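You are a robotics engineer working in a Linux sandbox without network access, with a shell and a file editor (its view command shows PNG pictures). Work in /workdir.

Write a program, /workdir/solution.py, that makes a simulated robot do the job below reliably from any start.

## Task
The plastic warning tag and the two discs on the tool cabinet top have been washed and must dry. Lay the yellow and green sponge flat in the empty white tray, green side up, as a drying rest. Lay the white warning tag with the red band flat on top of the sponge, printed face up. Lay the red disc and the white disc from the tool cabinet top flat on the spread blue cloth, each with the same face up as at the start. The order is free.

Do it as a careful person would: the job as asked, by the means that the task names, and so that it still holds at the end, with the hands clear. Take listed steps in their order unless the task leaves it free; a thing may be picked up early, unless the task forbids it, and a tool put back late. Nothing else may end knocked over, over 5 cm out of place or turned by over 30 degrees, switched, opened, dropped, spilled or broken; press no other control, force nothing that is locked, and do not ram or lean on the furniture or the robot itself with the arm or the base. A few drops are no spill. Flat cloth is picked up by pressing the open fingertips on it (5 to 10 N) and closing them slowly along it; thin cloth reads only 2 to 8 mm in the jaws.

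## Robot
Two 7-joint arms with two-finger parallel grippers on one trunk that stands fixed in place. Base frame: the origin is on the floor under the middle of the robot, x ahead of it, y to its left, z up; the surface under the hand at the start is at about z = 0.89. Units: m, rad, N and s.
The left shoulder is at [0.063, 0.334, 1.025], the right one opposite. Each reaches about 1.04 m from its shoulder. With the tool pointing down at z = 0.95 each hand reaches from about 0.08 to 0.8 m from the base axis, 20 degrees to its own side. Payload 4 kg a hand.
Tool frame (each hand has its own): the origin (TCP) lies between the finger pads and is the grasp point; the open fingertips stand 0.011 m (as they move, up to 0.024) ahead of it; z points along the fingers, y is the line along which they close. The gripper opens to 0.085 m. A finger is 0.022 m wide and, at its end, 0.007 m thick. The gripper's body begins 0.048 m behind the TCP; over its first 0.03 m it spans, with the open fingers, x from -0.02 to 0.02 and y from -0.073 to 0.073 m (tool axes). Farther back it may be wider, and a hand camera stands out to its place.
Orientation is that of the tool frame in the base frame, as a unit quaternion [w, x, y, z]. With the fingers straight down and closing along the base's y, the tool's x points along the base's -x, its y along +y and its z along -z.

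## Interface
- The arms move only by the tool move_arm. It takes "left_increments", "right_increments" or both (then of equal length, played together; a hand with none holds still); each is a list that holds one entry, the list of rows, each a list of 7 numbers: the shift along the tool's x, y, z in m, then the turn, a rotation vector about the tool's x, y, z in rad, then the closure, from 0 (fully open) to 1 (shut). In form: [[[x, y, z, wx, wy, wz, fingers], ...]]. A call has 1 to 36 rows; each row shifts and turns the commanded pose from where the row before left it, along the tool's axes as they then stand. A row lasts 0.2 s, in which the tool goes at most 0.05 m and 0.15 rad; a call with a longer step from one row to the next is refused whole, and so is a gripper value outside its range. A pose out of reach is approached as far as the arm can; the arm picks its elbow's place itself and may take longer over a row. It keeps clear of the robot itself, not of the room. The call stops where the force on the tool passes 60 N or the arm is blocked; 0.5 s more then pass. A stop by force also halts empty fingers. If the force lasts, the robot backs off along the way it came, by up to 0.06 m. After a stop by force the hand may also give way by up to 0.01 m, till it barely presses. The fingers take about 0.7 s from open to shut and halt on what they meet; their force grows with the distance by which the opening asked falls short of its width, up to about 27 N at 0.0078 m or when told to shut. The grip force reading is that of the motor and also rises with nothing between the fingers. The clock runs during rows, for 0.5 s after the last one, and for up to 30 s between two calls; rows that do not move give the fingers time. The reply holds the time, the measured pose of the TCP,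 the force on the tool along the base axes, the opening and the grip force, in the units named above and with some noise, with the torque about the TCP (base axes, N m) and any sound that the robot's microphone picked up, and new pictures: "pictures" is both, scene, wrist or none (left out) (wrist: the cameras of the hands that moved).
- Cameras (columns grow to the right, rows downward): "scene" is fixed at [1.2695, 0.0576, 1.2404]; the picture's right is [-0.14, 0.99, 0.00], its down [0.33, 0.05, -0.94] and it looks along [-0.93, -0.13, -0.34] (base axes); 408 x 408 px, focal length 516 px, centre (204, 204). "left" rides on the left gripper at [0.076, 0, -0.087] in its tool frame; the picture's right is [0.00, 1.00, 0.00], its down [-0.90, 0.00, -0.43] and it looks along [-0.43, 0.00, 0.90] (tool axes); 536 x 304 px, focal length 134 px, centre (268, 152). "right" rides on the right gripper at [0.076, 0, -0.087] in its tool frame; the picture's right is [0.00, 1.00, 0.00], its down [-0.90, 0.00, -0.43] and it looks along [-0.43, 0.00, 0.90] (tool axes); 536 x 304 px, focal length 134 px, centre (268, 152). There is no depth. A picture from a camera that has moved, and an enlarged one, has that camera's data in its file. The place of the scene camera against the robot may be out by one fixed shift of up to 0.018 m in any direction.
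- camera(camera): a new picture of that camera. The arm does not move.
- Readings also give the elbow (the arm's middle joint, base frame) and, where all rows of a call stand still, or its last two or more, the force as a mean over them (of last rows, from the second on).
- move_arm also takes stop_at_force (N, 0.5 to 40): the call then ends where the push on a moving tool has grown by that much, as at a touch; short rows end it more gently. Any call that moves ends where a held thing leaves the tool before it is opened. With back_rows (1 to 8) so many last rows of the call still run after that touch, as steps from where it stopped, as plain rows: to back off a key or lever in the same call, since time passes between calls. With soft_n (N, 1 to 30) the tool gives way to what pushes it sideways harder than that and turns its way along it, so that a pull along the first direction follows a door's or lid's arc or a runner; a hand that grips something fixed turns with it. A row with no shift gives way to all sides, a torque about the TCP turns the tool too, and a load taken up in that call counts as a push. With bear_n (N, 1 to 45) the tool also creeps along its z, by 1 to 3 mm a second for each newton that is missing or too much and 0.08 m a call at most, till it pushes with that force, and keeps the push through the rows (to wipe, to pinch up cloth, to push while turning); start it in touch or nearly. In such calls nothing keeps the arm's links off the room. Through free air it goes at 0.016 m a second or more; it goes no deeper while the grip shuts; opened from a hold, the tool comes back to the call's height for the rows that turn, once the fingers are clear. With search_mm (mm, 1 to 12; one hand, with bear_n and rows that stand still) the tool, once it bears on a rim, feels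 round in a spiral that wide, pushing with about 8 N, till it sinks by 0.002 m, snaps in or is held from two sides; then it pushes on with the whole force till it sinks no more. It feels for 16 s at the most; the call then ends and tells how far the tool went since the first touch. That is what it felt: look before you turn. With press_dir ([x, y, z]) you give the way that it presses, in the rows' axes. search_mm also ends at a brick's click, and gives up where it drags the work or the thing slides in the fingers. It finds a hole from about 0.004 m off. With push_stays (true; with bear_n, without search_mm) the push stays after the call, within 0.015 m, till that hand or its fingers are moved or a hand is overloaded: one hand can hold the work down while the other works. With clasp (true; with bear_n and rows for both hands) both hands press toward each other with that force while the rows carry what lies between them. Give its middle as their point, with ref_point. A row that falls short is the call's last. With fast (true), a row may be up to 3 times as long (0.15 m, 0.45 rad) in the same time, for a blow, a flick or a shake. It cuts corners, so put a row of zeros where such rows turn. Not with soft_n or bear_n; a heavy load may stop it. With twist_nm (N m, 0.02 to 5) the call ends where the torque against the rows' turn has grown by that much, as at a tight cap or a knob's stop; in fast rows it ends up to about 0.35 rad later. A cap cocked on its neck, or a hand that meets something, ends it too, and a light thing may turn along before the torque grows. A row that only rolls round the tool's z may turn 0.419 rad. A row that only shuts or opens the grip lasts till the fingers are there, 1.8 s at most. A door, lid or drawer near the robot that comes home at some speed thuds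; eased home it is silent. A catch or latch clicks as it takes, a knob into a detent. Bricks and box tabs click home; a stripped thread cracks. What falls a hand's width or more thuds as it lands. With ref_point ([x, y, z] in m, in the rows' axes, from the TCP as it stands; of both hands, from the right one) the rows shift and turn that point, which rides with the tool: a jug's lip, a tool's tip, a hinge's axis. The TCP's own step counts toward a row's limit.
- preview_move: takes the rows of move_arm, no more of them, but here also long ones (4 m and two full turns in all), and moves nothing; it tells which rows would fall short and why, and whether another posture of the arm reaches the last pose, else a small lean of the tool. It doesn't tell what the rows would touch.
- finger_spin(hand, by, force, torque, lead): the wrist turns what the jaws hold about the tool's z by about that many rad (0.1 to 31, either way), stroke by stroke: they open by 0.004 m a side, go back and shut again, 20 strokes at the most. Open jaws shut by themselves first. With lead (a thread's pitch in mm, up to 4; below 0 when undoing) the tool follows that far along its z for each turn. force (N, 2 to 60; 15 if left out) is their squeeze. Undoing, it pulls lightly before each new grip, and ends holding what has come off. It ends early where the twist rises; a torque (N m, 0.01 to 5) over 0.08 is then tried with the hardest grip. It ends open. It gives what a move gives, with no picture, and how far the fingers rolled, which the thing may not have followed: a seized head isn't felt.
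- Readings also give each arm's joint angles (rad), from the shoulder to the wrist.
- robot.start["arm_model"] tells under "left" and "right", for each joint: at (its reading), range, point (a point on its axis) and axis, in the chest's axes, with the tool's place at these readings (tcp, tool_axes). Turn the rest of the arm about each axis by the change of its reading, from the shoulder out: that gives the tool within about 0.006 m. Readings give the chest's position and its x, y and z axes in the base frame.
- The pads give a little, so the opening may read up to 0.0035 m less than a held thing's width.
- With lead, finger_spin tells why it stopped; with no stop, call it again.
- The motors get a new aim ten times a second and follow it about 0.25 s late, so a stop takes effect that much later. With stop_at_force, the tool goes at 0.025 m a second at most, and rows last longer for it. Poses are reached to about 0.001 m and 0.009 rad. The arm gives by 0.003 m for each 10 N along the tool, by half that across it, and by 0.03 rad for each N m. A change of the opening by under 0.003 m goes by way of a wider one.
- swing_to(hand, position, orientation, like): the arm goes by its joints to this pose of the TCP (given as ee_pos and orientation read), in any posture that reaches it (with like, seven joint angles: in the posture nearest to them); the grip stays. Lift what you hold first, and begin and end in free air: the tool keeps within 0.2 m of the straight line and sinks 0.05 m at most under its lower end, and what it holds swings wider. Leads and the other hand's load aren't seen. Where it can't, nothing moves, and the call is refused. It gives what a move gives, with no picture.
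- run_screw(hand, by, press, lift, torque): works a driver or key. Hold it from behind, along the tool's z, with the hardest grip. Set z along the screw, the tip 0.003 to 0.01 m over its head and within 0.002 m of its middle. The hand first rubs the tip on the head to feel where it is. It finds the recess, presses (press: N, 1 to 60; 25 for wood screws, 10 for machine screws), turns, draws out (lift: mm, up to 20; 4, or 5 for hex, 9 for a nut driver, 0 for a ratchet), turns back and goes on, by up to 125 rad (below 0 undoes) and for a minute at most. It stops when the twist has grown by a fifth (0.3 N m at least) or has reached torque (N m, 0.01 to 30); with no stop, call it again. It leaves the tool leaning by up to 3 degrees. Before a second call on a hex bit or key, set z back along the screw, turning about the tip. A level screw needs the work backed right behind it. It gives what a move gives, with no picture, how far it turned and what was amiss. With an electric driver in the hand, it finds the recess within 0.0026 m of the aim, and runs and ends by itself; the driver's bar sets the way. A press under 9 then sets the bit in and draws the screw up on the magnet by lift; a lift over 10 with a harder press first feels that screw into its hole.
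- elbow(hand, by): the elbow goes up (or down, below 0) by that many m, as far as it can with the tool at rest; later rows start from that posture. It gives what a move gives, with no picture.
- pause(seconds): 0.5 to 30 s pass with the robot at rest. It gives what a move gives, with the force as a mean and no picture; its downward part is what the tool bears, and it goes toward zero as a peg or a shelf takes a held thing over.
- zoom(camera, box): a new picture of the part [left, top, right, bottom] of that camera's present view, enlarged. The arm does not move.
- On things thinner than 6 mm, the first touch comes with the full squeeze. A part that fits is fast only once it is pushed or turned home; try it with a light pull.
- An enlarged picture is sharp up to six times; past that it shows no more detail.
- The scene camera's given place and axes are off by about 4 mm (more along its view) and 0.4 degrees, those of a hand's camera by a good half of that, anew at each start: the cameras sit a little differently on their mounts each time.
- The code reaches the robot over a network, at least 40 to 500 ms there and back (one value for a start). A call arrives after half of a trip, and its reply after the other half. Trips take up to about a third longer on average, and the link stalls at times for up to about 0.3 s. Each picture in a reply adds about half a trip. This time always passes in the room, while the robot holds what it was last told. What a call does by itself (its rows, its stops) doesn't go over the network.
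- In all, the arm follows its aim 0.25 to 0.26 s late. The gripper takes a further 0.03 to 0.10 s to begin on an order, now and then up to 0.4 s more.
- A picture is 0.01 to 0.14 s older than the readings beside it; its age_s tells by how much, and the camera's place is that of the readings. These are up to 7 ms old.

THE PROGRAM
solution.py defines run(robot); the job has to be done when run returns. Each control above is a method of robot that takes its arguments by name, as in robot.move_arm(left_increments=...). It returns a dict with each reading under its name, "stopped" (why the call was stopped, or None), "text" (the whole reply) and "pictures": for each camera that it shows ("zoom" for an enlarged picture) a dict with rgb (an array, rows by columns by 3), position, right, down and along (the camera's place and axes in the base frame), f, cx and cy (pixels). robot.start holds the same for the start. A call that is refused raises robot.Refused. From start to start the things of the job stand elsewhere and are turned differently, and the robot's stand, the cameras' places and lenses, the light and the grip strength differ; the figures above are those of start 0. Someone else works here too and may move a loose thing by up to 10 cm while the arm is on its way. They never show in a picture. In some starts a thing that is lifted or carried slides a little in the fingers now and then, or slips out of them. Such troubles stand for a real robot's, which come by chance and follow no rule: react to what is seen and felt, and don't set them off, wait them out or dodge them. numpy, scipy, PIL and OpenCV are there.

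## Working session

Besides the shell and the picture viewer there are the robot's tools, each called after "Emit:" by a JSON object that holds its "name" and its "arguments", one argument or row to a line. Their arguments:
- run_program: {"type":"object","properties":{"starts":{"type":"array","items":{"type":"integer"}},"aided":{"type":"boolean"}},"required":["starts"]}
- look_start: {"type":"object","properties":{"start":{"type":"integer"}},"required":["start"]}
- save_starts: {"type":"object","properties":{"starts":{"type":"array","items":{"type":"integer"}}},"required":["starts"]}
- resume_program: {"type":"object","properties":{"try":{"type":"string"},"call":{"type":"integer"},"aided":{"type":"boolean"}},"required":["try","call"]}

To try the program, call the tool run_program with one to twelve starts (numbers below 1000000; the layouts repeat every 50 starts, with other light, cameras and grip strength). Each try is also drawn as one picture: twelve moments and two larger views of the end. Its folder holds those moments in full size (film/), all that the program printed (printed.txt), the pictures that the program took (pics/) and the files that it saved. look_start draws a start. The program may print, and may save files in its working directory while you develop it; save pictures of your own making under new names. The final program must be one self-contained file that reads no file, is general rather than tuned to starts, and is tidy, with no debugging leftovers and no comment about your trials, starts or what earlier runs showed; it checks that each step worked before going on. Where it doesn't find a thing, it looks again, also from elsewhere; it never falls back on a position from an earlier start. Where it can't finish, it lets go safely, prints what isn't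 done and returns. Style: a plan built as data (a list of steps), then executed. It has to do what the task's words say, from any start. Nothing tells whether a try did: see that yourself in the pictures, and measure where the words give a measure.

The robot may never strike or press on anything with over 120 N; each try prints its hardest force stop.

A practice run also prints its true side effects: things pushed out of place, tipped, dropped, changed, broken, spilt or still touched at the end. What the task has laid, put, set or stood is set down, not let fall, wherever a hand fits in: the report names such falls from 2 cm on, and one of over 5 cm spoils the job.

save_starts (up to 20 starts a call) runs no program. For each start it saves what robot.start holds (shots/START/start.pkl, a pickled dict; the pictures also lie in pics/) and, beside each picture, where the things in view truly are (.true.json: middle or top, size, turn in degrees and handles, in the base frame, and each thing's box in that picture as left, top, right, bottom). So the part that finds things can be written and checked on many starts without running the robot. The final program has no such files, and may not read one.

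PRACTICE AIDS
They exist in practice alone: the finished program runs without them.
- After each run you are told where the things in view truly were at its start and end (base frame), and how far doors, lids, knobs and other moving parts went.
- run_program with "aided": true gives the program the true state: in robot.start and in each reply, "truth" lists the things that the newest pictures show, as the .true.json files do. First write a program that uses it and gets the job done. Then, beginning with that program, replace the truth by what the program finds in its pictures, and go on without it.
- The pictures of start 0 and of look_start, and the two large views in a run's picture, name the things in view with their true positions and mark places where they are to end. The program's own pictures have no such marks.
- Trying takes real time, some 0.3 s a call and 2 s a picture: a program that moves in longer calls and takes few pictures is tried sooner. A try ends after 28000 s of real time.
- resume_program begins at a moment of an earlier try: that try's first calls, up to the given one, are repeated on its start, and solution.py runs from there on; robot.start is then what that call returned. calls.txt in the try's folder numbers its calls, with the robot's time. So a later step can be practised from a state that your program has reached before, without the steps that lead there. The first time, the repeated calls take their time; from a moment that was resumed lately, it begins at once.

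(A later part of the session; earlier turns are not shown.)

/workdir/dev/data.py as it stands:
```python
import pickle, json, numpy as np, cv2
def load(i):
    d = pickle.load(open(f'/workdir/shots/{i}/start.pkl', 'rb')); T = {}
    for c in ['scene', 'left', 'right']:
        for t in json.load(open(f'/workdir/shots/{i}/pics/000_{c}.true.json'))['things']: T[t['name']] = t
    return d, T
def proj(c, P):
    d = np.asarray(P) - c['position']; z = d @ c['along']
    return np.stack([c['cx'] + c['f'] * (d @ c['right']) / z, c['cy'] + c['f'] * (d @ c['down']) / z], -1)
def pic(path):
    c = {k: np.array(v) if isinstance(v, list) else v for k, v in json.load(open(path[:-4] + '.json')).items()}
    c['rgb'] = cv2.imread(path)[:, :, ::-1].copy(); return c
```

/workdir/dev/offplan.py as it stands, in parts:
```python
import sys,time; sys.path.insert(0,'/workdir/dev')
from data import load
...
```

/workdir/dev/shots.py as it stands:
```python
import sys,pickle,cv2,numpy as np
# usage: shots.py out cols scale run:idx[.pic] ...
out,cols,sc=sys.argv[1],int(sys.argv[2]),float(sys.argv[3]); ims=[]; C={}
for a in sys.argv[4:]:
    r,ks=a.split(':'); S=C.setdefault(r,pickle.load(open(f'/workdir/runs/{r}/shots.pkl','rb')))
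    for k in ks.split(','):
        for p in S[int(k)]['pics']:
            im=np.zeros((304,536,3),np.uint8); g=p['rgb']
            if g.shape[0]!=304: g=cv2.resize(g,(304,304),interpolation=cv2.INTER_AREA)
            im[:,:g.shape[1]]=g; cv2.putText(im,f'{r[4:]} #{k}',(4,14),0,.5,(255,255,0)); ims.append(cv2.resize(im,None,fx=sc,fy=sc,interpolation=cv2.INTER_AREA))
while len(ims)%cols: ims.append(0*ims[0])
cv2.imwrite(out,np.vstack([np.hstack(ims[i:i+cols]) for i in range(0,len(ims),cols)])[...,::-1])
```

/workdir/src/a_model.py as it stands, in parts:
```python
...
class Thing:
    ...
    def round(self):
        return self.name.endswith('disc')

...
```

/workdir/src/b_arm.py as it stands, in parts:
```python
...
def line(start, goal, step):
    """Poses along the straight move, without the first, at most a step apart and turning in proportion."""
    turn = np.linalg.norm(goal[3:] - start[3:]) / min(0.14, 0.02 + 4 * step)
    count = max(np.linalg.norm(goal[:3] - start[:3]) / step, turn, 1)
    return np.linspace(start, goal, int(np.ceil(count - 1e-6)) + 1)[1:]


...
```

Emit:
{"name": "run_program", "arguments": {
  "starts": [0,29,32,8,14,16,39,10],
  "aided": true
}}

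```text
start 0: the program ran to its end; ended at 219 s after 114 calls; force stops 0; side effects: none; picture: runs/011_start0/film.png
truly, at the start (base frame, m): sponge middle [0.592, -0.001, 0.906]; white stock tray top [0.46, -0.03, 0.893], turned 90.0 degrees; warning tag middle [0.784, 0.096, 0.891], turned 5.0 degrees; red disc middle [0.615, 0.082, 0.892], turned -161.0 degrees; microfibre cloth middle [0.673, -0.218, 0.893]; white disc middle [0.684, 0.06, 0.892], turned 55.0 degrees; spray bottle trigger middle [0.42, 0.269, 1.07], turned to -0.0 degrees (shut 0.0, open 20.0); spray bottle middle [0.43, 0.24, 1.002], turned -70.0 degrees; stock tray middle [0.46, -0.03, 0.905], turned 90.0 degrees
truly, at the end (base frame, m): sponge middle [0.461, -0.029, 0.91]; white stock tray top [0.46, -0.03, 0.893], turned 90.0 degrees; warning tag middle [0.521, -0.011, 0.922], turned 2.0 degrees; red disc middle [0.672, -0.217, 0.898], turned -164.0 degrees; microfibre cloth middle [0.674, -0.217, 0.893]; white disc middle [0.676, -0.137, 0.898], turned 41.0 degrees; spray bottle trigger middle [0.42, 0.269, 1.07], turned to -0.0 degrees (shut 0.0, open 20.0); spray bottle middle [0.43, 0.24, 1.002], turned -70.0 degrees; stock tray middle [0.46, -0.03, 0.905], turned 90.0 degrees
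truly, parts that move: spray bottle trigger turns from 0 (shut) to 20 (open) degrees: -0 at the start, -0 to -0 on the way, -0 at the end; top tool cabinet drawer slides from 0 (shut) to 415 (open) mm: 0 at the start, 0 to 0 on the way, 0 at the end
white disc: the right hand stopped in row 11 (right hand): the held thing left the tool; the commanded pose is now the measured one
tag: the left hand stopped in row 15 (left hand): the held thing left the tool; the commanded pose is now the measured one
tag: the tag is out of reach
tag: the tag is out of reach
tag: the tag is out of reach
done: the red disc flat on the cloth
done: the white disc flat on the cloth
done: the sponge flat in the tray, green side up
NOT done: the tag flat on the sponge, printed face up

start 29: the program ran to its end; ended at 149 s after 86 calls; force stops 0; side effects: none; picture: runs/011_start29/film.png
truly, at the start (base frame, m): sponge middle [0.781, 0.204, 0.906]; white stock tray top [0.46, -0.08, 0.893], turned 90.0 degrees; warning tag middle [0.755, 0.081, 0.891], turned 86.0 degrees; red disc middle [0.606, -0.08, 0.892], turned -116.0 degrees; microfibre cloth middle [0.674, -0.268, 0.893]; white disc middle [0.766, -0.01, 0.892], turned 171.0 degrees; stock tray middle [0.46, -0.08, 0.905], turned 90.0 degrees; spray bottle trigger middle [0.419, 0.219, 1.07], turned to -0.0 degrees (shut 0.0, open 20.0); spray bottle middle [0.43, 0.19, 1.002], turned -70.0 degrees
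truly, at the end (base frame, m): sponge middle [0.458, -0.08, 0.91]; white stock tray top [0.457, -0.08, 0.893], turned 90.0 degrees; warning tag middle [0.461, -0.08, 0.927], turned -1.0 degrees; red disc middle [0.674, -0.268, 0.898], turned -119.0 degrees; microfibre cloth middle [0.674, -0.268, 0.893]; white disc middle [0.676, -0.188, 0.898], turned 168.0 degrees; spray bottle trigger middle [0.419, 0.219, 1.07], turned to -0.0 degrees (shut 0.0, open 20.0); spray bottle middle [0.43, 0.19, 1.002], turned -70.0 degrees; stock tray middle [0.457, -0.08, 0.905], turned 90.0 degrees
truly, parts that move: spray bottle trigger turns from 0 (shut) to 20 (open) degrees: -0 at the start, -0 to -0 on the way, -0 at the end; top tool cabinet drawer slides from 0 (shut) to 415 (open) mm: 0 at the start, 0 to 0 on the way, 0 at the end; second tool cabinet drawer slides from 0 (shut) to 415 (open) mm: 0 at the start, 0 to 0 on the way, 0 at the end; third tool cabinet drawer slides from 0 (shut) to 415 (open) mm: 0 at the start, 0 to 0 on the way, 0 at the end
done: the red disc flat on the cloth
done: the white disc flat on the cloth
done: the sponge flat in the tray, green side up
done: the tag flat on the sponge, printed face up

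start 32: the program ran to its end; ended at 225 s after 125 calls; force stops 0; side effects: none; picture: runs/011_start32/film.png
truly, at the start (base frame, m): sponge middle [0.626, -0.187, 0.906]; white stock tray top [0.79, 0.03, 0.893], turned -90.0 degrees; warning tag middle [0.506, -0.214, 0.891], turned -28.0 degrees; red disc middle [0.595, -0.061, 0.892], turned -91.0 degrees; microfibre cloth middle [0.577, 0.218, 0.893]; white disc middle [0.445, 0.016, 0.892], turned -179.0 degrees
truly, at the end (base frame, m): sponge middle [0.783, -0.03, 0.91]; white stock tray top [0.79, 0.03, 0.893], turned -90.0 degrees; warning tag middle [0.785, -0.03, 0.927], turned -90.0 degrees; red disc middle [0.577, 0.218, 0.898], turned -92.0 degrees; microfibre cloth middle [0.577, 0.218, 0.893]; white disc middle [0.445, 0.016, 0.892], turned -179.0 degrees; spray bottle trigger middle [0.83, -0.269, 1.07], turned to -0.0 degrees (shut 0.0, open 20.0); spray bottle middle [0.82, -0.24, 1.002], turned 110.0 degrees; stock tray middle [0.79, 0.03, 0.905], turned -90.0 degrees; top tool cabinet drawer middle [0.547, 0.03, 0.776], slid to 0.0 (shut 0.0, open 0.415)
truly, parts that move: top tool cabinet drawer slides from 0 (shut) to 415 (open) mm: 0 at the start, 0 to 0 on the way, 0 at the end; spray bottle trigger turns from 0 (shut) to 20 (open) degrees: -0 at the start, -0 to -0 on the way, -0 at the end; emergency stop button slides from 0 (shut) to 8 (open) mm: 0 at the start, 0 to 0 on the way, 0 at the end
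white disc: the hand met something too early
white disc: the hand met something too early
white disc: the hand met something too early
white disc: the hand met something too early
done: the red disc flat on the cloth
NOT done: the white disc flat on the cloth
done: the sponge flat in the tray, green side up
done: the tag flat on the sponge, printed face up

start 8: the program ran to its end; ended at 318 s after 169 calls; force stops 0; side effects: none; picture: runs/011_start8/film.png
truly, at the start (base frame, m): sponge middle [0.518, 0.284, 0.907]; white stock tray top [0.41, -0.03, 0.893], turned 90.0 degrees; warning tag middle [0.696, 0.096, 0.891], turned 90.0 degrees; red disc middle [0.6, 0.045, 0.892], turned 159.0 degrees; microfibre cloth middle [0.624, -0.218, 0.893]; white disc middle [0.756, -0.046, 0.892], turned 94.0 degrees; spray bottle trigger middle [0.369, 0.269, 1.07], turned to -0.0 degrees (shut 0.0, open 20.0); spray bottle middle [0.38, 0.24, 1.002], turned -70.0 degrees; stock tray middle [0.41, -0.03, 0.905], turned 90.0 degrees
truly, at the end (base frame, m): sponge middle [0.409, -0.031, 0.91]; white stock tray top [0.411, -0.03, 0.893], turned 90.0 degrees; warning tag middle [0.408, -0.03, 0.927], turned 0.0 degrees; red disc middle [0.624, -0.219, 0.898], turned 154.0 degrees; microfibre cloth middle [0.624, -0.218, 0.893]; white disc middle [0.756, -0.046, 0.892], turned 94.0 degrees; spray bottle trigger middle [0.369, 0.269, 1.07], turned to -0.0 degrees (shut 0.0, open 20.0); spray bottle middle [0.38, 0.24, 1.002], turned -70.0 degrees; stock tray middle [0.411, -0.03, 0.905], turned 90.0 degrees
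truly, parts that move: spray bottle trigger turns from 0 (shut) to 20 (open) degrees: -0 at the start, -0 to -0 on the way, -0 at the end; top tool cabinet drawer slides from 0 (shut) to 415 (open) mm: 0 at the start, 0 to 0 on the way, 0 at the end; second tool cabinet drawer slides from 0 (shut) to 415 (open) mm: 0 at the start, 0 to 0 on the way, 0 at the end; third tool cabinet drawer slides from 0 (shut) to 415 (open) mm: 0 at the start, 0 to 0 on the way, 0 at the end; emergency stop button slides from 0 (shut) to 8 (open) mm: 0 at the start, 0 to 0 on the way, 0 at the end; main switch turns from 0 (shut) to 90 (open) degrees: 90 at the start, 90 to 90 on the way, 90 at the end
red disc: the right hand stopped in row 4 (right hand): the held thing left the tool; the commanded pose is now the measured one
white disc: the hand met something too early
white disc: the hand met something too early
white disc: the hand met something too early
white disc: the hand met something too early
sponge: the left hand stopped in row 6 (left hand): the held thing left the tool; the commanded pose is now the measured one
sponge: the fingers closed without the sponge
done: the red disc flat on the cloth
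NOT done: the white disc flat on the cloth
done: the sponge flat in the tray, green side up
done: the tag flat on the sponge, printed face up

start 14: the program ran to its end; ended at 239 s after 132 calls; force stops 0; side effects: none; picture: runs/011_start14/film.png
truly, at the start (base frame, m): sponge middle [0.76, 0.061, 0.906]; white stock tray top [0.46, -0.03, 0.893], turned 90.0 degrees; warning tag middle [0.734, 0.197, 0.891], turned -165.0 degrees; red disc middle [0.626, 0.017, 0.892], turned -95.0 degrees; microfibre cloth middle [0.673, -0.218, 0.893]; white disc middle [0.699, -0.027, 0.892], turned -59.0 degrees; spray bottle trigger middle [0.42, 0.269, 1.07], turned to -0.0 degrees (shut 0.0, open 20.0); spray bottle middle [0.43, 0.24, 1.002], turned -70.0 degrees; stock tray middle [0.46, -0.03, 0.905], turned 90.0 degrees
truly, at the end (base frame, m): sponge middle [0.458, -0.03, 0.91]; white stock tray top [0.458, -0.03, 0.893], turned 90.0 degrees; warning tag middle [0.46, -0.03, 0.927], turned 180.0 degrees; red disc middle [0.673, -0.217, 0.898], turned -99.0 degrees; microfibre cloth middle [0.673, -0.218, 0.893]; white disc middle [0.674, -0.137, 0.898], turned -62.0 degrees; spray bottle trigger middle [0.42, 0.269, 1.07], turned to -0.0 degrees (shut 0.0, open 20.0); spray bottle middle [0.43, 0.24, 1.002], turned -70.0 degrees; stock tray middle [0.458, -0.03, 0.905], turned 90.0 degrees
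truly, parts that move: spray bottle trigger turns from 0 (shut) to 20 (open) degrees: -0 at the start, -0 to -0 on the way, -0 at the end; top tool cabinet drawer slides from 0 (shut) to 415 (open) mm: 0 at the start, 0 to 0 on the way, 0 at the end; emergency stop button slides from 0 (shut) to 8 (open) mm: 0 at the start, 0 to 0 on the way, 0 at the end
tag: the left hand stopped in row 16 (left hand): the held thing left the tool; the commanded pose is now the measured one
tag: the left hand stopped in row 7 (left hand): the held thing left the tool; the commanded pose is now the measured one
done: the red disc flat on the cloth
done: the white disc flat on the cloth
done: the sponge flat in the tray, green side up
done: the tag flat on the sponge, printed face up

start 16: the program ran to its end; ended at 170 s after 83 calls; force stops 0; side effects: none; picture: runs/011_start16/film.png
truly, at the start (base frame, m): sponge middle [0.504, 0.178, 0.906]; white stock tray top [0.372, -0.081, 0.893], turned -87.0 degrees; warning tag middle [0.703, 0.033, 0.891], turned -86.0 degrees; red disc middle [0.528, -0.058, 0.892], turned 36.0 degrees; microfibre cloth middle [0.624, -0.268, 0.893]; white disc middle [0.714, -0.055, 0.892], turned 9.0 degrees; spray bottle trigger middle [0.369, 0.219, 1.07], turned to -0.0 degrees (shut 0.0, open 20.0); spray bottle middle [0.38, 0.19, 1.002], turned -70.0 degrees; stock tray middle [0.372, -0.081, 0.905], turned -87.0 degrees; top tool cabinet drawer middle [0.653, -0.08, 0.776], slid to 0.0 (shut 0.0, open 0.415)
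truly, at the end (base frame, m): sponge middle [0.368, -0.08, 0.91]; white stock tray top [0.372, -0.081, 0.893], turned -87.0 degrees; warning tag middle [0.371, -0.083, 0.927], turned -178.0 degrees; red disc middle [0.625, -0.268, 0.898], turned 33.0 degrees; microfibre cloth middle [0.624, -0.268, 0.893]; white disc middle [0.626, -0.187, 0.898], turned 3.0 degrees; spray bottle trigger middle [0.369, 0.219, 1.07], turned to -0.0 degrees (shut 0.0, open 20.0); spray bottle middle [0.38, 0.19, 1.002], turned -70.0 degrees; stock tray middle [0.372, -0.081, 0.905], turned -87.0 degrees
truly, parts that move: spray bottle trigger turns from 0 (shut) to 20 (open) degrees: -0 at the start, -0 to -0 on the way, -0 at the end; top tool cabinet drawer slides from 0 (shut) to 415 (open) mm: 0 at the start, 0 to 0 on the way, 0 at the end
done: the red disc flat on the cloth
done: the white disc flat on the cloth
done: the sponge flat in the tray, green side up
done: the tag flat on the sponge, printed face up

start 39: the program ran to its end; ended at 138 s after 79 calls; force stops 0; side effects: none; picture: runs/011_start39/film.png
truly, at the start (base frame, m): sponge middle [0.498, 0.277, 0.906]; white stock tray top [0.41, 0.02, 0.893], turned 90.0 degrees; warning tag middle [0.7, 0.213, 0.891], turned -152.0 degrees; red disc middle [0.53, 0.028, 0.892], turned 102.0 degrees; microfibre cloth middle [0.623, -0.168, 0.893]; white disc middle [0.606, 0.126, 0.892], turned 31.0 degrees; spray bottle trigger middle [0.37, 0.319, 1.07], turned to -0.0 degrees (shut 0.0, open 20.0); spray bottle middle [0.38, 0.29, 1.002], turned -70.0 degrees; stock tray middle [0.41, 0.02, 0.905], turned 90.0 degrees
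truly, at the end (base frame, m): sponge middle [0.41, 0.017, 0.91]; white stock tray top [0.41, 0.02, 0.893], turned 90.0 degrees; warning tag middle [0.41, 0.019, 0.927], turned -180.0 degrees; red disc middle [0.625, -0.17, 0.898], turned 98.0 degrees; microfibre cloth middle [0.623, -0.169, 0.893]; white disc middle [0.545, -0.087, 0.898], turned 28.0 degrees; spray bottle trigger middle [0.37, 0.319, 1.07], turned to -0.0 degrees (shut 0.0, open 20.0); spray bottle middle [0.38, 0.29, 1.002], turned -70.0 degrees; stock tray middle [0.41, 0.02, 0.905], turned 90.0 degrees; emergency stop button middle [0.565, -0.572, 0.969], slid to 0.0 (shut 0.0, open 0.008)
truly, parts that move: spray bottle trigger turns from 0 (shut) to 20 (open) degrees: -0 at the start, -0 to -0 on the way, -0 at the end; emergency stop button slides from 0 (shut) to 8 (open) mm: 0 at the start, 0 to 0 on the way, 0 at the end; top tool cabinet drawer slides from 0 (shut) to 415 (open) mm: 0 at the start, 0 to 0 on the way, 0 at the end
done: the red disc flat on the cloth
done: the white disc flat on the cloth
done: the sponge flat in the tray, green side up
done: the tag flat on the sponge, printed face up

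start 10: the program ran to its end; ended at 231 s after 118 calls; force stops 0; side effects: none; picture: runs/011_start10/film.png
truly, at the start (base frame, m): sponge middle [0.733, 0.191, 0.906]; white stock tray top [0.417, -0.207, 0.893], turned 91.0 degrees; warning tag middle [0.693, 0.051, 0.891], turned -11.0 degrees; red disc middle [0.592, -0.044, 0.892], turned 14.0 degrees; microfibre cloth middle [0.673, -0.268, 0.893]; white disc middle [0.712, -0.098, 0.892], turned 78.0 degrees; stock tray middle [0.417, -0.207, 0.905], turned 91.0 degrees; spray bottle trigger middle [0.42, 0.219, 1.07], turned to -0.0 degrees (shut 0.0, open 20.0); spray bottle middle [0.43, 0.19, 1.002], turned -70.0 degrees
truly, at the end (base frame, m): sponge middle [0.429, -0.206, 0.91]; white stock tray top [0.42, -0.207, 0.893], turned 90.0 degrees; warning tag middle [0.427, -0.205, 0.927], turned 0.0 degrees; red disc middle [0.672, -0.267, 0.898], turned 11.0 degrees; microfibre cloth middle [0.673, -0.269, 0.893]; white disc middle [0.676, -0.188, 0.898], turned 75.0 degrees; spray bottle trigger middle [0.42, 0.219, 1.07], turned to -0.0 degrees (shut 0.0, open 20.0); spray bottle middle [0.43, 0.19, 1.002], turned -70.0 degrees; stock tray middle [0.42, -0.207, 0.905], turned 90.0 degrees
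truly, parts that move: spray bottle trigger turns from 0 (shut) to 20 (open) degrees: -0 at the start, -0 to -0 on the way, -0 at the end; top tool cabinet drawer slides from 0 (shut) to 415 (open) mm: 0 at the start, 0 to 0 on the way, 0 at the end; second tool cabinet drawer slides from 0 (shut) to 415 (open) mm: 0 at the start, 0 to 0 on the way, 0 at the end
tag: the tag was not lifted
tag: the left hand stopped in row 9 (left hand): the held thing left the tool; the commanded pose is now the measured one
done: the red disc flat on the cloth
done: the white disc flat on the cloth
done: the sponge flat in the tray, green side up
done: the tag flat on the sponge, printed face up
```

```bash
cd /workdir && cat > dev/lg.sh <<'E'
#!/bin/bash
# lg.sh run pattern before after
grep -E "$2" -B${3:-2} -A${4:-1} /workdir/runs/$1/log.txt | sed -E 's/ +/ /g; s/el \[[^]]*\] q7 [-0-9.]+//; s/\(left hand\): |\(right hand\): //; s/stopped in //; s/the force on the t.*/FORCE/; s/the held thing.*/LEFT/; s/\[ /[/g'
E
chmod +x dev/lg.sh; for r in 0 8 14 10; do echo "== $r"; dev/lg.sh 011_start$r "held thing" 3 0; done; echo; dev/lg.sh 011_start10 "pick" 0 0 | sed -n '/1\.[0-9]* -0.29/p;/ 0\.29/p;/-0\.29/p;/0\.3[45]/p' | head -24; python3 - <<'E'
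import pickle,numpy as np
np.set_printoptions(precision=3,suppress=True)
for r,n in [(0,'white disc'),(0,'tag'),(8,'red disc'),(8,'sponge'),(14,'tag'),(10,'tag')]:
    S=pickle.load(open(f'/workdir/runs/011_start{r}/shots.pkl','rb')); last=None; s=f'{r} {n}: '
    for k,x in enumerate(S):
        if n in x['truth']:
            b,y,sl=x['truth'][n]
            if last is None or np.abs(b-last).max()>.003: s+=f"#{k}/{x['n']}{b}{np.degrees(y)%180:.0f}/{np.degrees(sl[0]):.0f} "
            last=b
    print(s)
E
```

```text
== 0
 34 t= 69.8 pick<<module> r n= 3 [0.686 0.061 0.915 3.665 -0.243] e [2 1 2 0 2] roll 1 F [0.6 0. 3.5] w 0.0397 g 23.9  
 35 t= 71.3 pick r n= 3 [0.686 0.061 0.915 3.665 -0.243] e [2 1 2 0 2] roll 1 F [0.8 -0.6 2.9] w 0.0397 g 24.3  
 36 t= 73.0 pick r n= 4 [0.686 0.061 0.926 3.665 -0.241] e [1 1 0 0 3] roll -2 F [0.4 0.1 0.8] w 0.0397 g 23.9  
 37 t= 76.1 travel<carry r n=12 [0.68 -0.097 0.928 3.638 -0.244] e [3 40 0 2 1] roll 2 F [0.2 -1. 0.5] w 0.0301 g 0.0  row 11 LEFT
--
 97 t=196.2 pick<<module> l n= 3 [0.697 0.046 0.912 1.517 -0.297] e [0 0 2 -2 0] roll -1 F [-1.3 -0.9 3.8] w 0.0596 g 14.7  
 98 t=197.7 pick l n= 3 [0.697 0.046 0.912 1.517 -0.298] e [0 1 2 -2 -1] roll -2 F [-1.5 -0.8 3.2] w 0.0596 g 15.4  
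 99 t=199.4 pick l n= 4 [0.697 0.047 0.924 1.517 -0.297] e [0 1 0 -2 0] roll -1 F [-0.4 -0.4 0.3] w 0.0596 g 15.0  
100 t=203.5 travel<carry l n=17 [0.504 -0.015 0.957 1.585 -0.298] e [43 14 -1 27 -1] roll -6 F [0. -1.1 -0.1] w 0.0525 g 0.1  row 15 LEFT
== 8
 14 t= 28.7 pick r n= 2 [0.601 0.045 0.91 4.711 0. ] e [1 0 1 -1 0] roll -3 F [0.2 -0.2 2.7] w 0.0564 g 0.1  
 15 t= 30.6 pick<<module> r n= 3 [0.601 0.045 0.912 4.711 -0.001] e [1 0 1 -1 -1] roll -1 F [-0.8 0.1 3.6] w 0.0397 g 19.9  
 16 t= 32.0 pick r n= 3 [0.601 0.045 0.912 4.711 -0.001] e [1 0 1 -1 -1] roll -1 F [-0.2 -0.6 3.5] w 0.0397 g 19.6  
 17 t= 34.1 pick r n= 4 [0.6 0.044 0.925 4.711 -0.001] e [0 -1 0 -1 -1] roll -1 F [-1.7 -0.2 0.6] w 0.0303 g 0.0  row 4 LEFT
--
107 t=204.1 pick l n= 7 [0.518 0.284 0.919 1.448 0.003] e [0 0 -1 -1 3] roll 0 F [-0.1 -0.4 -0.2] w 0.0784 g 0.1  
108 t=206.6 pick l n= 3 [0.518 0.284 0.922 1.449 0.001] e [0 0 2 1 1] roll 1 F [-0.4 0. 2.9] w 0.0489 g 6.6  
109 t=208.3 pick l n= 4 [0.518 0.284 0.933 1.449 0.003] e [0 0 -1 1 3] roll 3 F [0. 0.8 -1.6] w 0.0489 g 5.4  
110 t=210.7 travel<carry l n=23 [0.539 0.235 0.957 1.368 0.002] e [129 266 -4 -203 2] roll -1 F [0.3 0.4 0. ] w 0.0476 g 0.1  row 6 LEFT
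== 14
 67 t=120.5 pick<<module> l n= 3 [0.734 0.195 0.912 4.972 0.296] e [0 0 2 -2 0] roll -0 F [0.4 -0.9 3.8] w 0.0593 g 11.5  
 68 t=121.8 pick l n= 3 [0.734 0.195 0.912 4.972 0.296] e [0 0 2 -2 0] roll -0 F [-0.1 -0.4 3.6] w 0.0593 g 11.4  
 69 t=123.3 pick l n= 4 [0.735 0.197 0.923 4.972 0.295] e [0 1 0 -2 -2] roll 2 F [0.5 0.4 -0.4] w 0.0593 g 11.0  
 70 t=127.3 travel<carry l n=23 [0.565 0.04 0.949 4.766 0.294] e [105 72 -8 55 -3] roll 2 F [-0.4 -0.4 -0.1] w 0.0528 g 0.0  row 16 LEFT
--
 93 t=170.8 pick<<module> l n= 3 [0.594 0.076 0.912 1.639 0.295] e [0 -1 2 -1 -1] roll -2 F [-1.5 0.9 3.7] w 0.0596 g 12.2  
 94 t=172.1 pick l n= 3 [0.594 0.076 0.912 1.639 0.295] e [0 -1 2 -1 -1] roll -2 F [-0.6 0.8 4.1] w 0.0596 g 11.9  
 95 t=173.6 pick l n= 4 [0.594 0.077 0.923 1.642 0.295] e [0 0 0 1 -1] roll -2 F [0.2 0.1 0.4] w 0.0596 g 11.6  
 96 t=175.8 travel<carry l n=13 [0.556 0.036 0.953 1.573 0.294] e [96 65 -5 3 -3] roll 4 F [-0.2 -0.6 0.4] w 0.0551 g 0.0  row 7 LEFT
== 10
 87 t=174.8 pick<<module> l n= 3 [0.626 0.037 0.912 1.345 -0.297] e [0 -1 2 1 0] roll -2 F [-0.6 -0.5 4.3] w 0.0599 g 18.0  
 88 t=176.2 pick l n= 3 [0.627 0.037 0.912 1.345 -0.297] e [0 -1 2 1 0] roll -2 F [-0.8 -0. 4. ] w 0.0599 g 18.0  
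 89 t=177.9 pick l n= 4 [0.627 0.037 0.924 1.345 -0.297] e [0 0 0 1 0] roll -2 F [0.2 -0.2 0.8] w 0.0593 g 12.6  
 90 t=180.5 travel<carry l n=21 [0.555 -0.057 0.943 1.487 -0.296] e [137 153 -15 -107 1] roll 5 F [-0.2 -1.4 0.8] w 0.0532 g 0.2  row 9 LEFT

 62 t=128.4 pick l n= 1 [0.692 0.049 0.918 1.383 -0.297] e [-1 0 0 4 0] roll 1 F [-0.6 0.2 0.1] w 0.0706 g 0.0  
 62 t=128.4 pick l n= 1 [0.692 0.049 0.918 1.383 -0.297] e [-1 0 0 4 0] roll 1 F [-0.6 0.2 0.1] w 0.0706 g 0.0  
 63 t=132.1 touch<pick l n=18 [0.692 0.049 0.908 1.386 -0.297] e [0 1 8 7 0] roll 1 F [0.2 0.1 0.8] w 0.0706 g 0.5  row 13 FORCE
 63 t=132.1 touch<pick l n=18 [0.692 0.049 0.908 1.386 -0.297] e [0 1 8 7 0] roll 1 F [0.2 0.1 0.8] w 0.0706 g 0.5  row 13 FORCE
 64 t=133.4 pick l n= 2 [0.692 0.049 0.908 1.384 -0.297] e [0 0 1 6 0] roll 1 F [0.4 0.5 2. ] w 0.0706 g 0.4  
 64 t=133.4 pick l n= 2 [0.692 0.049 0.908 1.384 -0.297] e [0 0 1 6 0] roll 1 F [0.4 0.5 2. ] w 0.0706 g 0.4  
 65 t=135.2 pick<<module> l n= 3 [0.692 0.05 0.912 1.384 -0.297] e [0 0 2 6 0] roll 1 F [-0.5 -1.4 3.8] w 0.0594 g 16.2  
 65 t=135.2 pick<<module> l n= 3 [0.692 0.05 0.912 1.384 -0.297] e [0 0 2 6 0] roll 1 F [-0.5 -1.4 3.8] w 0.0594 g 16.2  
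 66 t=136.7 pick l n= 3 [0.692 0.05 0.912 1.384 -0.297] e [0 0 2 6 0] roll 1 F [-0.6 -0.9 4.3] w 0.0594 g 16.1  
 66 t=136.7 pick l n= 3 [0.692 0.05 0.912 1.384 -0.297] e [0 0 2 6 0] roll 1 F [-0.6 -0.9 4.3] w 0.0594 g 16.1  
 67 t=138.3 pick l n= 4 [0.693 0.05 0.924 1.384 -0.297] e [0 0 0 6 0] roll 1 F [-0.5 -0.1 -0.4] w 0.0594 g 0.5  
 67 t=138.3 pick l n= 4 [0.693 0.05 0.924 1.384 -0.297] e [0 0 0 6 0] roll 1 F [-0.5 -0.1 -0.4] w 0.0594 g 0.5  
 84 t=167.9 pick l n= 1 [0.626 0.037 0.919 1.343 -0.299] e [-1 0 0 -1 -2] roll 1 F [-0.5 -1. -0.2] w 0.0704 g 0.1  
 84 t=167.9 pick l n= 1 [0.626 0.037 0.919 1.343 -0.299] e [-1 0 0 -1 -2] roll 1 F [-0.5 -1. -0.2] w 0.0704 g 0.1  
 85 t=171.5 touch<pick l n=19 [0.626 0.037 0.909 1.344 -0.296] e [0 0 8 0 1] roll 2 F [0.1 0. 0.6] w 0.0704 g 0.1  row 14 FORCE
 85 t=171.5 touch<pick l n=19 [0.626 0.037 0.909 1.344 -0.296] e [0 0 8 0 1] roll 2 F [0.1 0. 0.6] w 0.0704 g 0.1  row 14 FORCE
 86 t=172.7 pick l n= 2 [0.626 0.037 0.909 1.344 -0.297] e [0 0 1 0 0] roll 0 F [-0.4 0.7 1.5] w 0.0704 g 0.2  
 86 t=172.7 pick l n= 2 [0.626 0.037 0.909 1.344 -0.297] e [0 0 1 0 0] roll 0 F [-0.4 0.7 1.5] w 0.0704 g 0.2  
 87 t=174.8 pick<<module> l n= 3 [0.626 0.037 0.912 1.345 -0.297] e [0 -1 2 1 0] roll -2 F [-0.6 -0.5 4.3] w 0.0599 g 18.0  
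 87 t=174.8 pick<<module> l n= 3 [0.626 0.037 0.912 1.345 -0.297] e [0 -1 2 1 0] roll -2 F [-0.6 -0.5 4.3] w 0.0599 g 18.0  
 88 t=176.2 pick l n= 3 [0.627 0.037 0.912 1.345 -0.297] e [0 -1 2 1 0] roll -2 F [-0.8 -0. 4. ] w 0.0599 g 18.0  
 88 t=176.2 pick l n= 3 [0.627 0.037 0.912 1.345 -0.297] e [0 -1 2 1 0] roll -2 F [-0.8 -0. 4. ] w 0.0599 g 18.0  
 89 t=177.9 pick l n= 4 [0.627 0.037 0.924 1.345 -0.297] e [0 0 0 1 0] roll -2 F [0.2 -0.2 0.8] w 0.0593 g 12.6  
 89 t=177.9 pick l n= 4 [0.627 0.037 0.924 1.345 -0.297] e [0 0 0 1 0] roll -2 F [0.2 -0.2 0.8] w 0.0593 g 12.6  
0 white disc: #0/6[0.684 0.06  0.89 ]0/0 #8/43[ 0.679 -0.081  0.895]0/13 #11/56[ 0.675 -0.135  0.906]0/20 #12/58[ 0.678 -0.137  0.904]0/20 #13/65[ 0.676 -0.137  0.895]0/0 
0 tag: #0/6[0.784 0.096 0.89 ]95/0 #19/89[0.697 0.047 0.89 ]87/0 #22/106[ 0.521 -0.011  0.921]92/8 
8 red disc: #0/6[0.6   0.045 0.89 ]0/0 #3/23[0.606 0.042 0.89 ]0/0 #6/36[ 0.624 -0.217  0.904]0/0 #7/41[ 0.624 -0.219  0.895]0/0 
8 sponge: #0/6[0.518 0.284 0.891]83/0 #22/116[0.522 0.284 0.892]86/0 #28/141[ 0.41  -0.029  0.925]90/0 #29/143[ 0.41  -0.031  0.929]90/0 #30/148[ 0.408 -0.03   0.894]90/0 
14 tag: #0/6[0.734 0.197 0.89 ]105/0 #16/76[0.572 0.042 0.89 ]93/0 #18/85[0.594 0.075 0.89 ]94/0 #21/102[0.565 0.047 0.89 ]89/0 #23/111[0.604 0.106 0.89 ]90/0 #26/123[ 0.459 -0.031  0.936]90/0 #27/128[ 0.46  -0.03   0.926]90/0 
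10 tag: #0/6[0.693 0.051 0.89 ]79/0 #17/78[0.627 0.039 0.89 ]77/0 #20/96[ 0.56  -0.046  0.89 ]88/0 #23/109[ 0.416 -0.207  0.937]91/0 #24/114[ 0.427 -0.205  0.926]90/0 
```

```bash
cd /workdir && dev/lg.sh 011_start8 "touch<pick|approach" 0 0 | sed -n '7,12p'; dev/lg.sh 011_start32 "touch<pick|approach" 0 0 | sed -n '4,9p'; echo; sed -n '/^110/,/^140/p' runs/011_start8/log.txt | sed -E 's/ +/ /g; s/el \[[^]]*\] q7 [-0-9.]+//' | cut -c1-140 | grep -v survey | head -16; echo;  dev/lg.sh 011_start29 "slide" 0 0; python3 dev/shots.py pics/s.png 3 1 011_start0:22,11,12 011_start32:4,5 011_start8:24,25 011_start14:17
```

```text
 27 t= 55.1 approach r n=12 [0.605 0.043 0.922 4.712 -0. ] e [-1 1 -1 0 0] roll 3 F [0.6 -0.2 0.4] w 0.056 g 0.0  
--
 30 t= 60.6 touch<pick r n=21 [0.606 0.042 0.91 4.712 -0. ] e [0 0 8 0 0] roll 6 F [-0.1 -1.1 0.7] w 0.056 g 0.5  row 15 FORCE
--
 42 t= 83.1 travel<approach r n= 8 [0.756 -0.046 0.971 3.925 -0.345] e [0 0 -2 -2 4] roll -3 F [0.1 -1.1 0.2] w 0.0558 g 0.2  
 44 t= 86.9 approach r n=12 [0.757 -0.046 0.925 3.926 -0.348] e [0 0 0 -1 1] roll 5 F [0.1 -0.6 0.4] w 0.0558 g 0.1  
 13 t= 23.5 travel<approach l n= 3 [0.553 -0.025 0.97 1.578 -0.001] e [-1 -3 0 7 -1] roll -1 F [-0.5 0.3 0.3] w 0.0565 g 0.0  
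 15 t= 27.2 approach l n=12 [0.554 -0.02 0.924 1.569 0.001] e [0 2 1 -1 1] roll 1 F [-1.1 -0.1 -0.3] w 0.0565 g 0.0  
--
 18 t= 32.6 touch<pick l n=22 [0.555 -0.021 0.91 1.571 0.001] e [1 1 8 0 1] roll 1 F [-0.4 0. 0. ] w 0.0565 g 0.1  row 16 FORCE
--
 30 t= 54.0 travel<approach l n= 8 [0.445 0.017 0.968 1.569 0.001] e [0 1 -2 -1 1] roll -4 F [0. 0.4 0.8] w 0.0561 g 0.1  

110 t=210.7 travel<carry l n=23 [0.539 0.235 0.957 1.368 0.002] e [ 129 266 -4 -203 2] roll -1 F [0.3 0.4 0. ] w 0.0476 g 0.1  stopped in ro
111 t=212.1 recover l n= 3 [0.539 0.235 0.957 1.368 0.002] e [0 0 0 0 0] roll -1 F [ 0. 0.1 -0.2] w 0.0675 g 0.1  
112 t=213.4 recover l n= 2 [0.539 0.235 0.99 1.368 0.002] e [0 0 0 0 0] roll -1 F [ 0.6 0. -0.7] w 0.0675 g 0.0  
117 t=222.5 travel<park r n= 9 [ 0.328 -0.38 1.19 4.71 -0.001] e [-2 0 0 -3 -1] roll 1 F [0.3 1.2 0.8] w 0.0852 g 0.1  
118 t=225.1 travel<approach l n= 8 [ 0.523 0.285 0.973 1.506 -0.003] e [ 1 1 -1 2 -3] roll 8 F [-1.1 0.4 0. ] w 0.0785 g 0.1  
120 t=227.9 approach l n= 7 [0.522 0.285 0.945 1.504 0.002] e [0 1 0 0 2] roll -4 F [-0.1 -0.6 0.8] w 0.0785 g 0.0  
122 t=229.4 pick l n= 1 [0.522 0.284 0.946 1.504 0.002] e [0 0 1 0 2] roll -4 F [-0.6 -0.3 -0.1] w 0.0785 g 0.0  
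123 t=231.7 pick l n= 7 [0.521 0.283 0.921 1.504 0.002] e [-1 -1 0 0 2] roll -4 F [ 0.1 -0.3 -0.5] w 0.0785 g 0.1  
124 t=234.3 pick l n= 3 [0.522 0.284 0.923 1.496 0.002] e [ 0 0 2 -8 2] roll -10 F [-0.2 -0.2 2.7] w 0.0448 g 3.6  
125 t=235.9 recover l n= 3 [ 0.522 0.284 0.921 1.496 -0.002] e [ 0 0 0 -8 -2] roll 4 F [ 0.3 -0.2 0.5] w 0.0684 g 0.0  
126 t=237.6 recover l n= 4 [ 0.521 0.284 0.99 1.496 -0.002] e [-1 0 0 -8 -2] roll 4 F [ 0.4 -0.3 -0.5] w 0.0684 g 0.1  
131 t=247.1 travel<park r n= 9 [ 0.33 -0.38 1.19 4.71 -0.001] e [ 0 0 0 -3 -1] roll 1 F [-0.2 -0.1 0.5] w 0.0852 g 0.1  
132 t=249.7 travel<approach l n= 8 [ 0.523 0.283 0.973 1.493 -0.003] e [ 1 -1 -1 -6 -3] roll -0 F [-0.7 0.2 -0.2] w 0.0784 g 0.1  
134 t=252.5 approach l n= 7 [ 0.522 0.285 0.946 1.503 -0.001] e [ 0 1 0 4 -1] roll 1 F [-0.1 -0.7 0.6] w 0.0784 g 0.2  
136 t=254.1 pick l n= 1 [ 0.522 0.283 0.946 1.501 -0.003] e [ 0 -1 1 3 -3] roll -0 F [-0.1 0.3 0.3] w 0.0784 g 0.0  
137 t=256.3 pick l n= 7 [ 0.522 0.284 0.922 1.501 -0.001] e [ 0 0 1 3 -1] roll 1 F [0.8 0.7 0.4] w 0.0784 g 0.1  

 43 t= 77.0 travel<slide l n=16 [0.774 0.206 1.008 2.356 -0.348] e [0 0 0 0 1] roll -1 F [0.1 0.2 -0.2] w 0.0258 g 0.0  
 45 t= 80.3 slide<draw_nearer l n=13 [0.773 0.205 0.956 2.356 -0.348] e [-2 0 0 0 1] roll -1 F [0.2 -0.5 -0.8] w 0.0258 g 0.1  
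 46 t= 83.8 touch<slide l n=16 [0.773 0.205 0.945 2.356 -0.348] e [-1 0 5 0 1] roll -1 F [-0.8 0. 1.4] w 0.0258 g 0.1  row 15 FORCE
 47 t= 84.8 slide<draw_nearer l n= 2 [0.773 0.205 0.944 2.356 -0.348] e [-1 -1 1 0 1] roll -1 F [0.3 -0.3 2.1] w 0.0258 g 0.1  
 48 t= 87.8 slide<draw_nearer l n=12 [0.731 0.214 0.945 2.356 -0.354] e [1 0 1 0 -5] roll -3 F [1.8 -0.2 2.6] w 0.0258 g 0.5  
 49 t= 89.2 slide<draw_nearer l n= 4 [0.731 0.214 1.003 2.356 -0.347] e [1 0 0 0 2] roll 2 F [0.9 0.6 -0.8] w 0.0258 g 0.1  
```

View /workdir/pics/s.png

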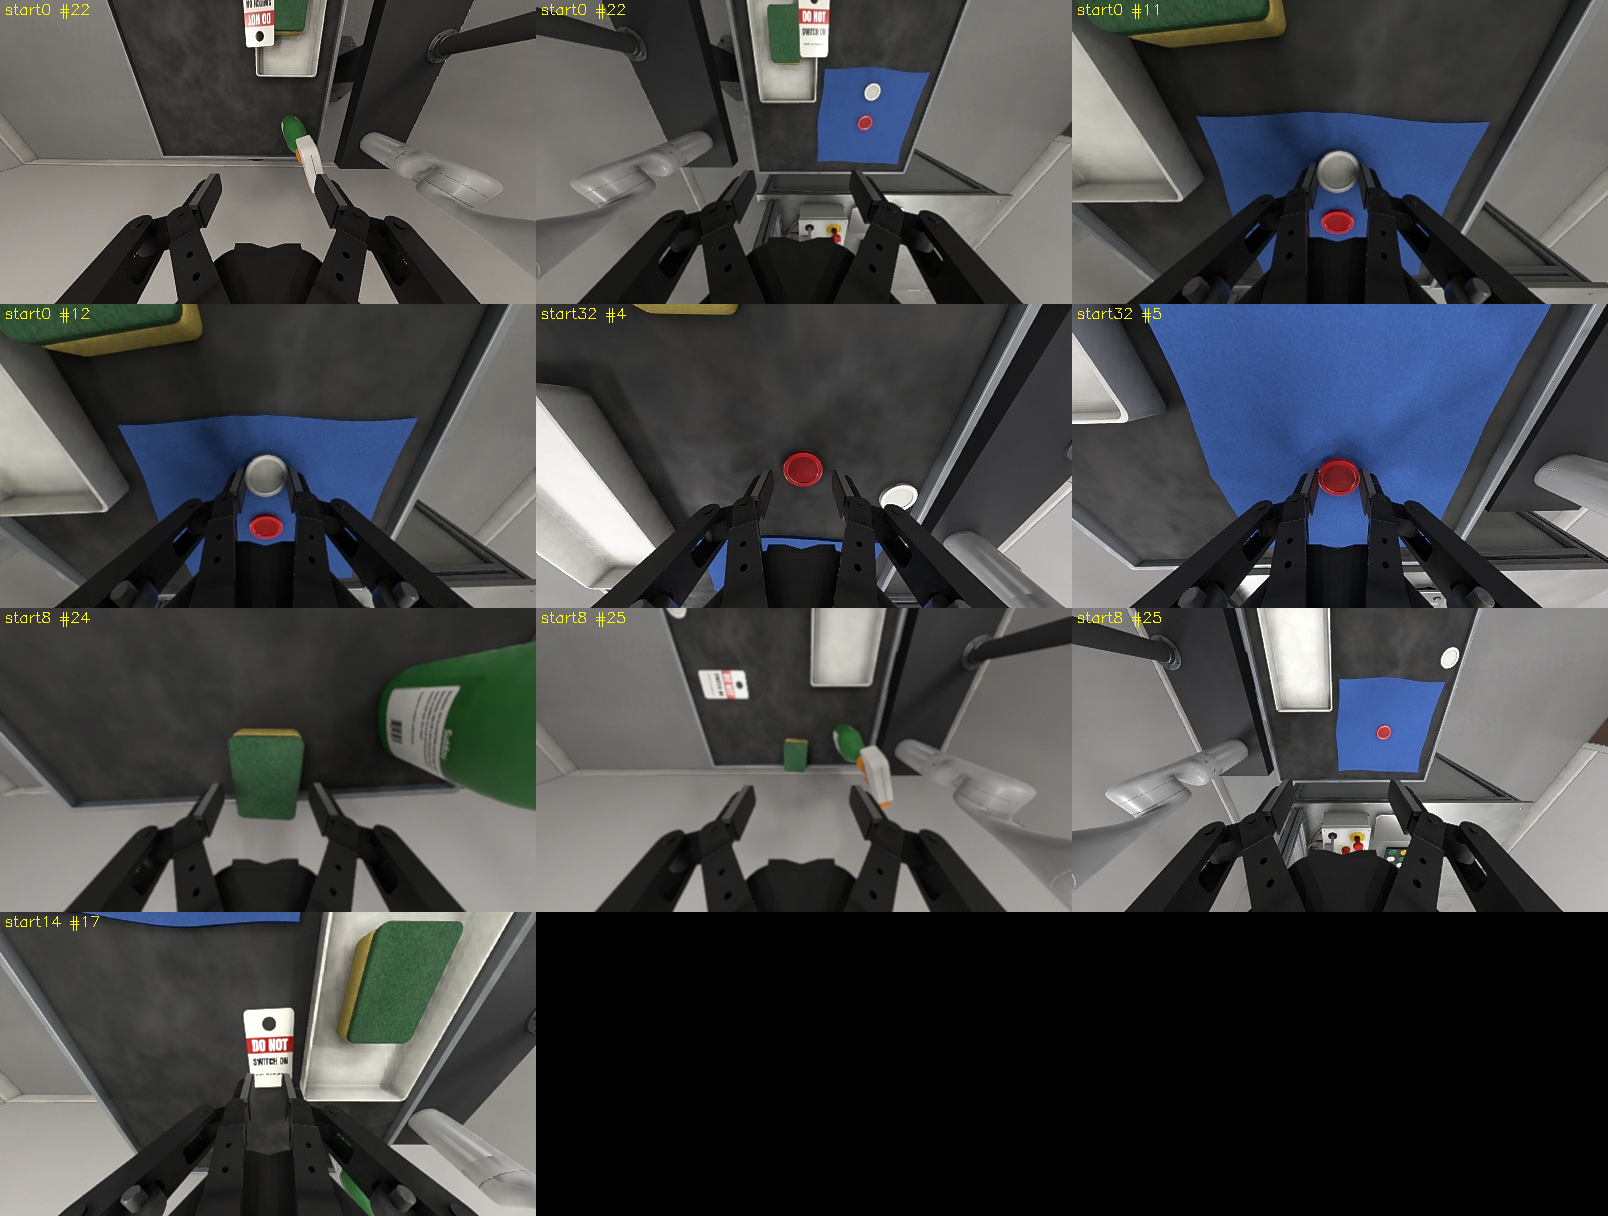

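```bash
cd /workdir && sed -n '/^ 46/,/^ 50/p' runs/011_start8/log.txt | cut -c1-120 | sed -E 's/ +/ /g'; sed -n '/^ 32/,/^ 38/p' runs/011_start32/log.txt | cut -c1-120| sed -E 's/ +/ /g'; cat > dev/rim.py <<'E'
import sys,pickle; sys.path.insert(0,'/workdir/dev')
from data import *
def P(p): return {k:np.array(v) if isinstance(v,list) else v for k,v in p.items()}
def strip(p,x0,x1,y0,y1,z,res=.0004):
    x,y=np.meshgrid(np.arange(x0,x1,res),np.arange(y0,y1,res))
    Q=np.stack([x,y,0*x+z],-1); m=proj(p,Q).astype(np.float32)-.5; m[((Q-p['position'])@p['along'])<.01]=-1
    im=cv2.remap(p['rgb'],m[...,0],m[...,1],cv2.INTER_CUBIC); im=np.clip(im*1.8,0,255).astype(np.uint8)
    for k in np.arange(x0,x1,.01): u=int((k-x0)/res); cv2.line(im,(u,0),(u,6),(255,255,0)); cv2.putText(im,f'{k*100:.0f}',(u-7,18),0,.33,(255,255,0))
    cv2.putText(im,f"z{z} cam{np.round(p['position'],2)}",(2,im.shape[0]-4),0,.4,(0,255,255)); return im
S=pickle.load(open('runs/011_start8/shots.pkl','rb'))
rows=[]
for k in (8,9):
    p=P(S[k]['pics'][0]); rows.append(np.hstack([strip(p,.72,.82,-.07,-.02,z) for z in (.89,.895,.90,.905)]))
for k in (0,):
    p=P(S[k]['pics'][1]); rows.append(np.hstack([strip(p,.72,.82,-.07,-.02,z) for z in (.89,.895,.90,.905)]))
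    rows.append(np.hstack([strip(p,.26,.36,-.12,-.07,z) for z in (.89,.895,.90,.92)]))
cv2.imwrite('pics/o.png',np.vstack([r[:125,:1000] for r in rows])[...,::-1])
E
python3 dev/rim.py
```

```text
 46 t= 88.5 pick r n= 1 [ 0.757 -0.046 0.926 3.924 -0.348] e [ 1 0 1 -3 1] roll 5 F [ 0. -0.3 -1. ] 
 47 t= 91.3 touch<pick r n=21 [ 0.757 -0.046 0.92 3.926 -0.347] e [ 1 0 16 -1 2] roll -2 F [ 0.1 -0.1 0.5]
 48 t= 92.9 touch<pick r n=16 [ 0.757 -0.046 0.92 3.926 -0.347] e [ 0 0 15 -1 2] roll -2 F [ 0.2 -0.3 0.2]
 49 t= 94.4 touch<pick r n=16 [ 0.756 -0.046 0.92 3.926 -0.347] e [ 0 0 15 -1 2] roll -2 F [-0.3 0.5 0. ]
 50 t= 96.2 recover r n= 3 [ 0.756 -0.046 0.92 3.926 -0.347] e [ 0 0 0 -1 2] roll -2 F [ 0. -0. 0.1]
 32 t= 57.9 approach l n=12 [ 0.444 0.014 0.923 1.571 -0.004] e [-1 -2 1 0 -4] roll 1 F [0.1 1.2 0. ] w 0
 34 t= 59.3 pick l n= 1 [ 0.445 0.016 0.923 1.569 -0.006] e [ 0 0 -1 -1 -6] roll -0 F [0.6 0.3 0.8] w 
 35 t= 61.4 touch<pick l n=22 [ 0.445 0.016 0.92 1.569 -0.004] e [ 0 0 18 -1 -4] roll 1 F [-0.1 0.4 0. ] 
 36 t= 62.7 touch<pick l n=18 [0.445 0.015 0.92 1.569 0.001] e [ 0 -1 18 -1 1] roll -4 F [-0.5 0.2 0.4] w 0.
 37 t= 64.3 touch<pick l n=18 [0.446 0.015 0.92 1.569 0.001] e [ 1 -1 18 -1 1] roll -4 F [0.3 0.6 1.8] w 0.056
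 38 t= 65.9 recover l n= 3 [0.446 0.015 0.92 1.569 0.003] e [ 1 -1 0 -1 3] roll -6 F [-0.1 0.1 0. ] w 0.
```

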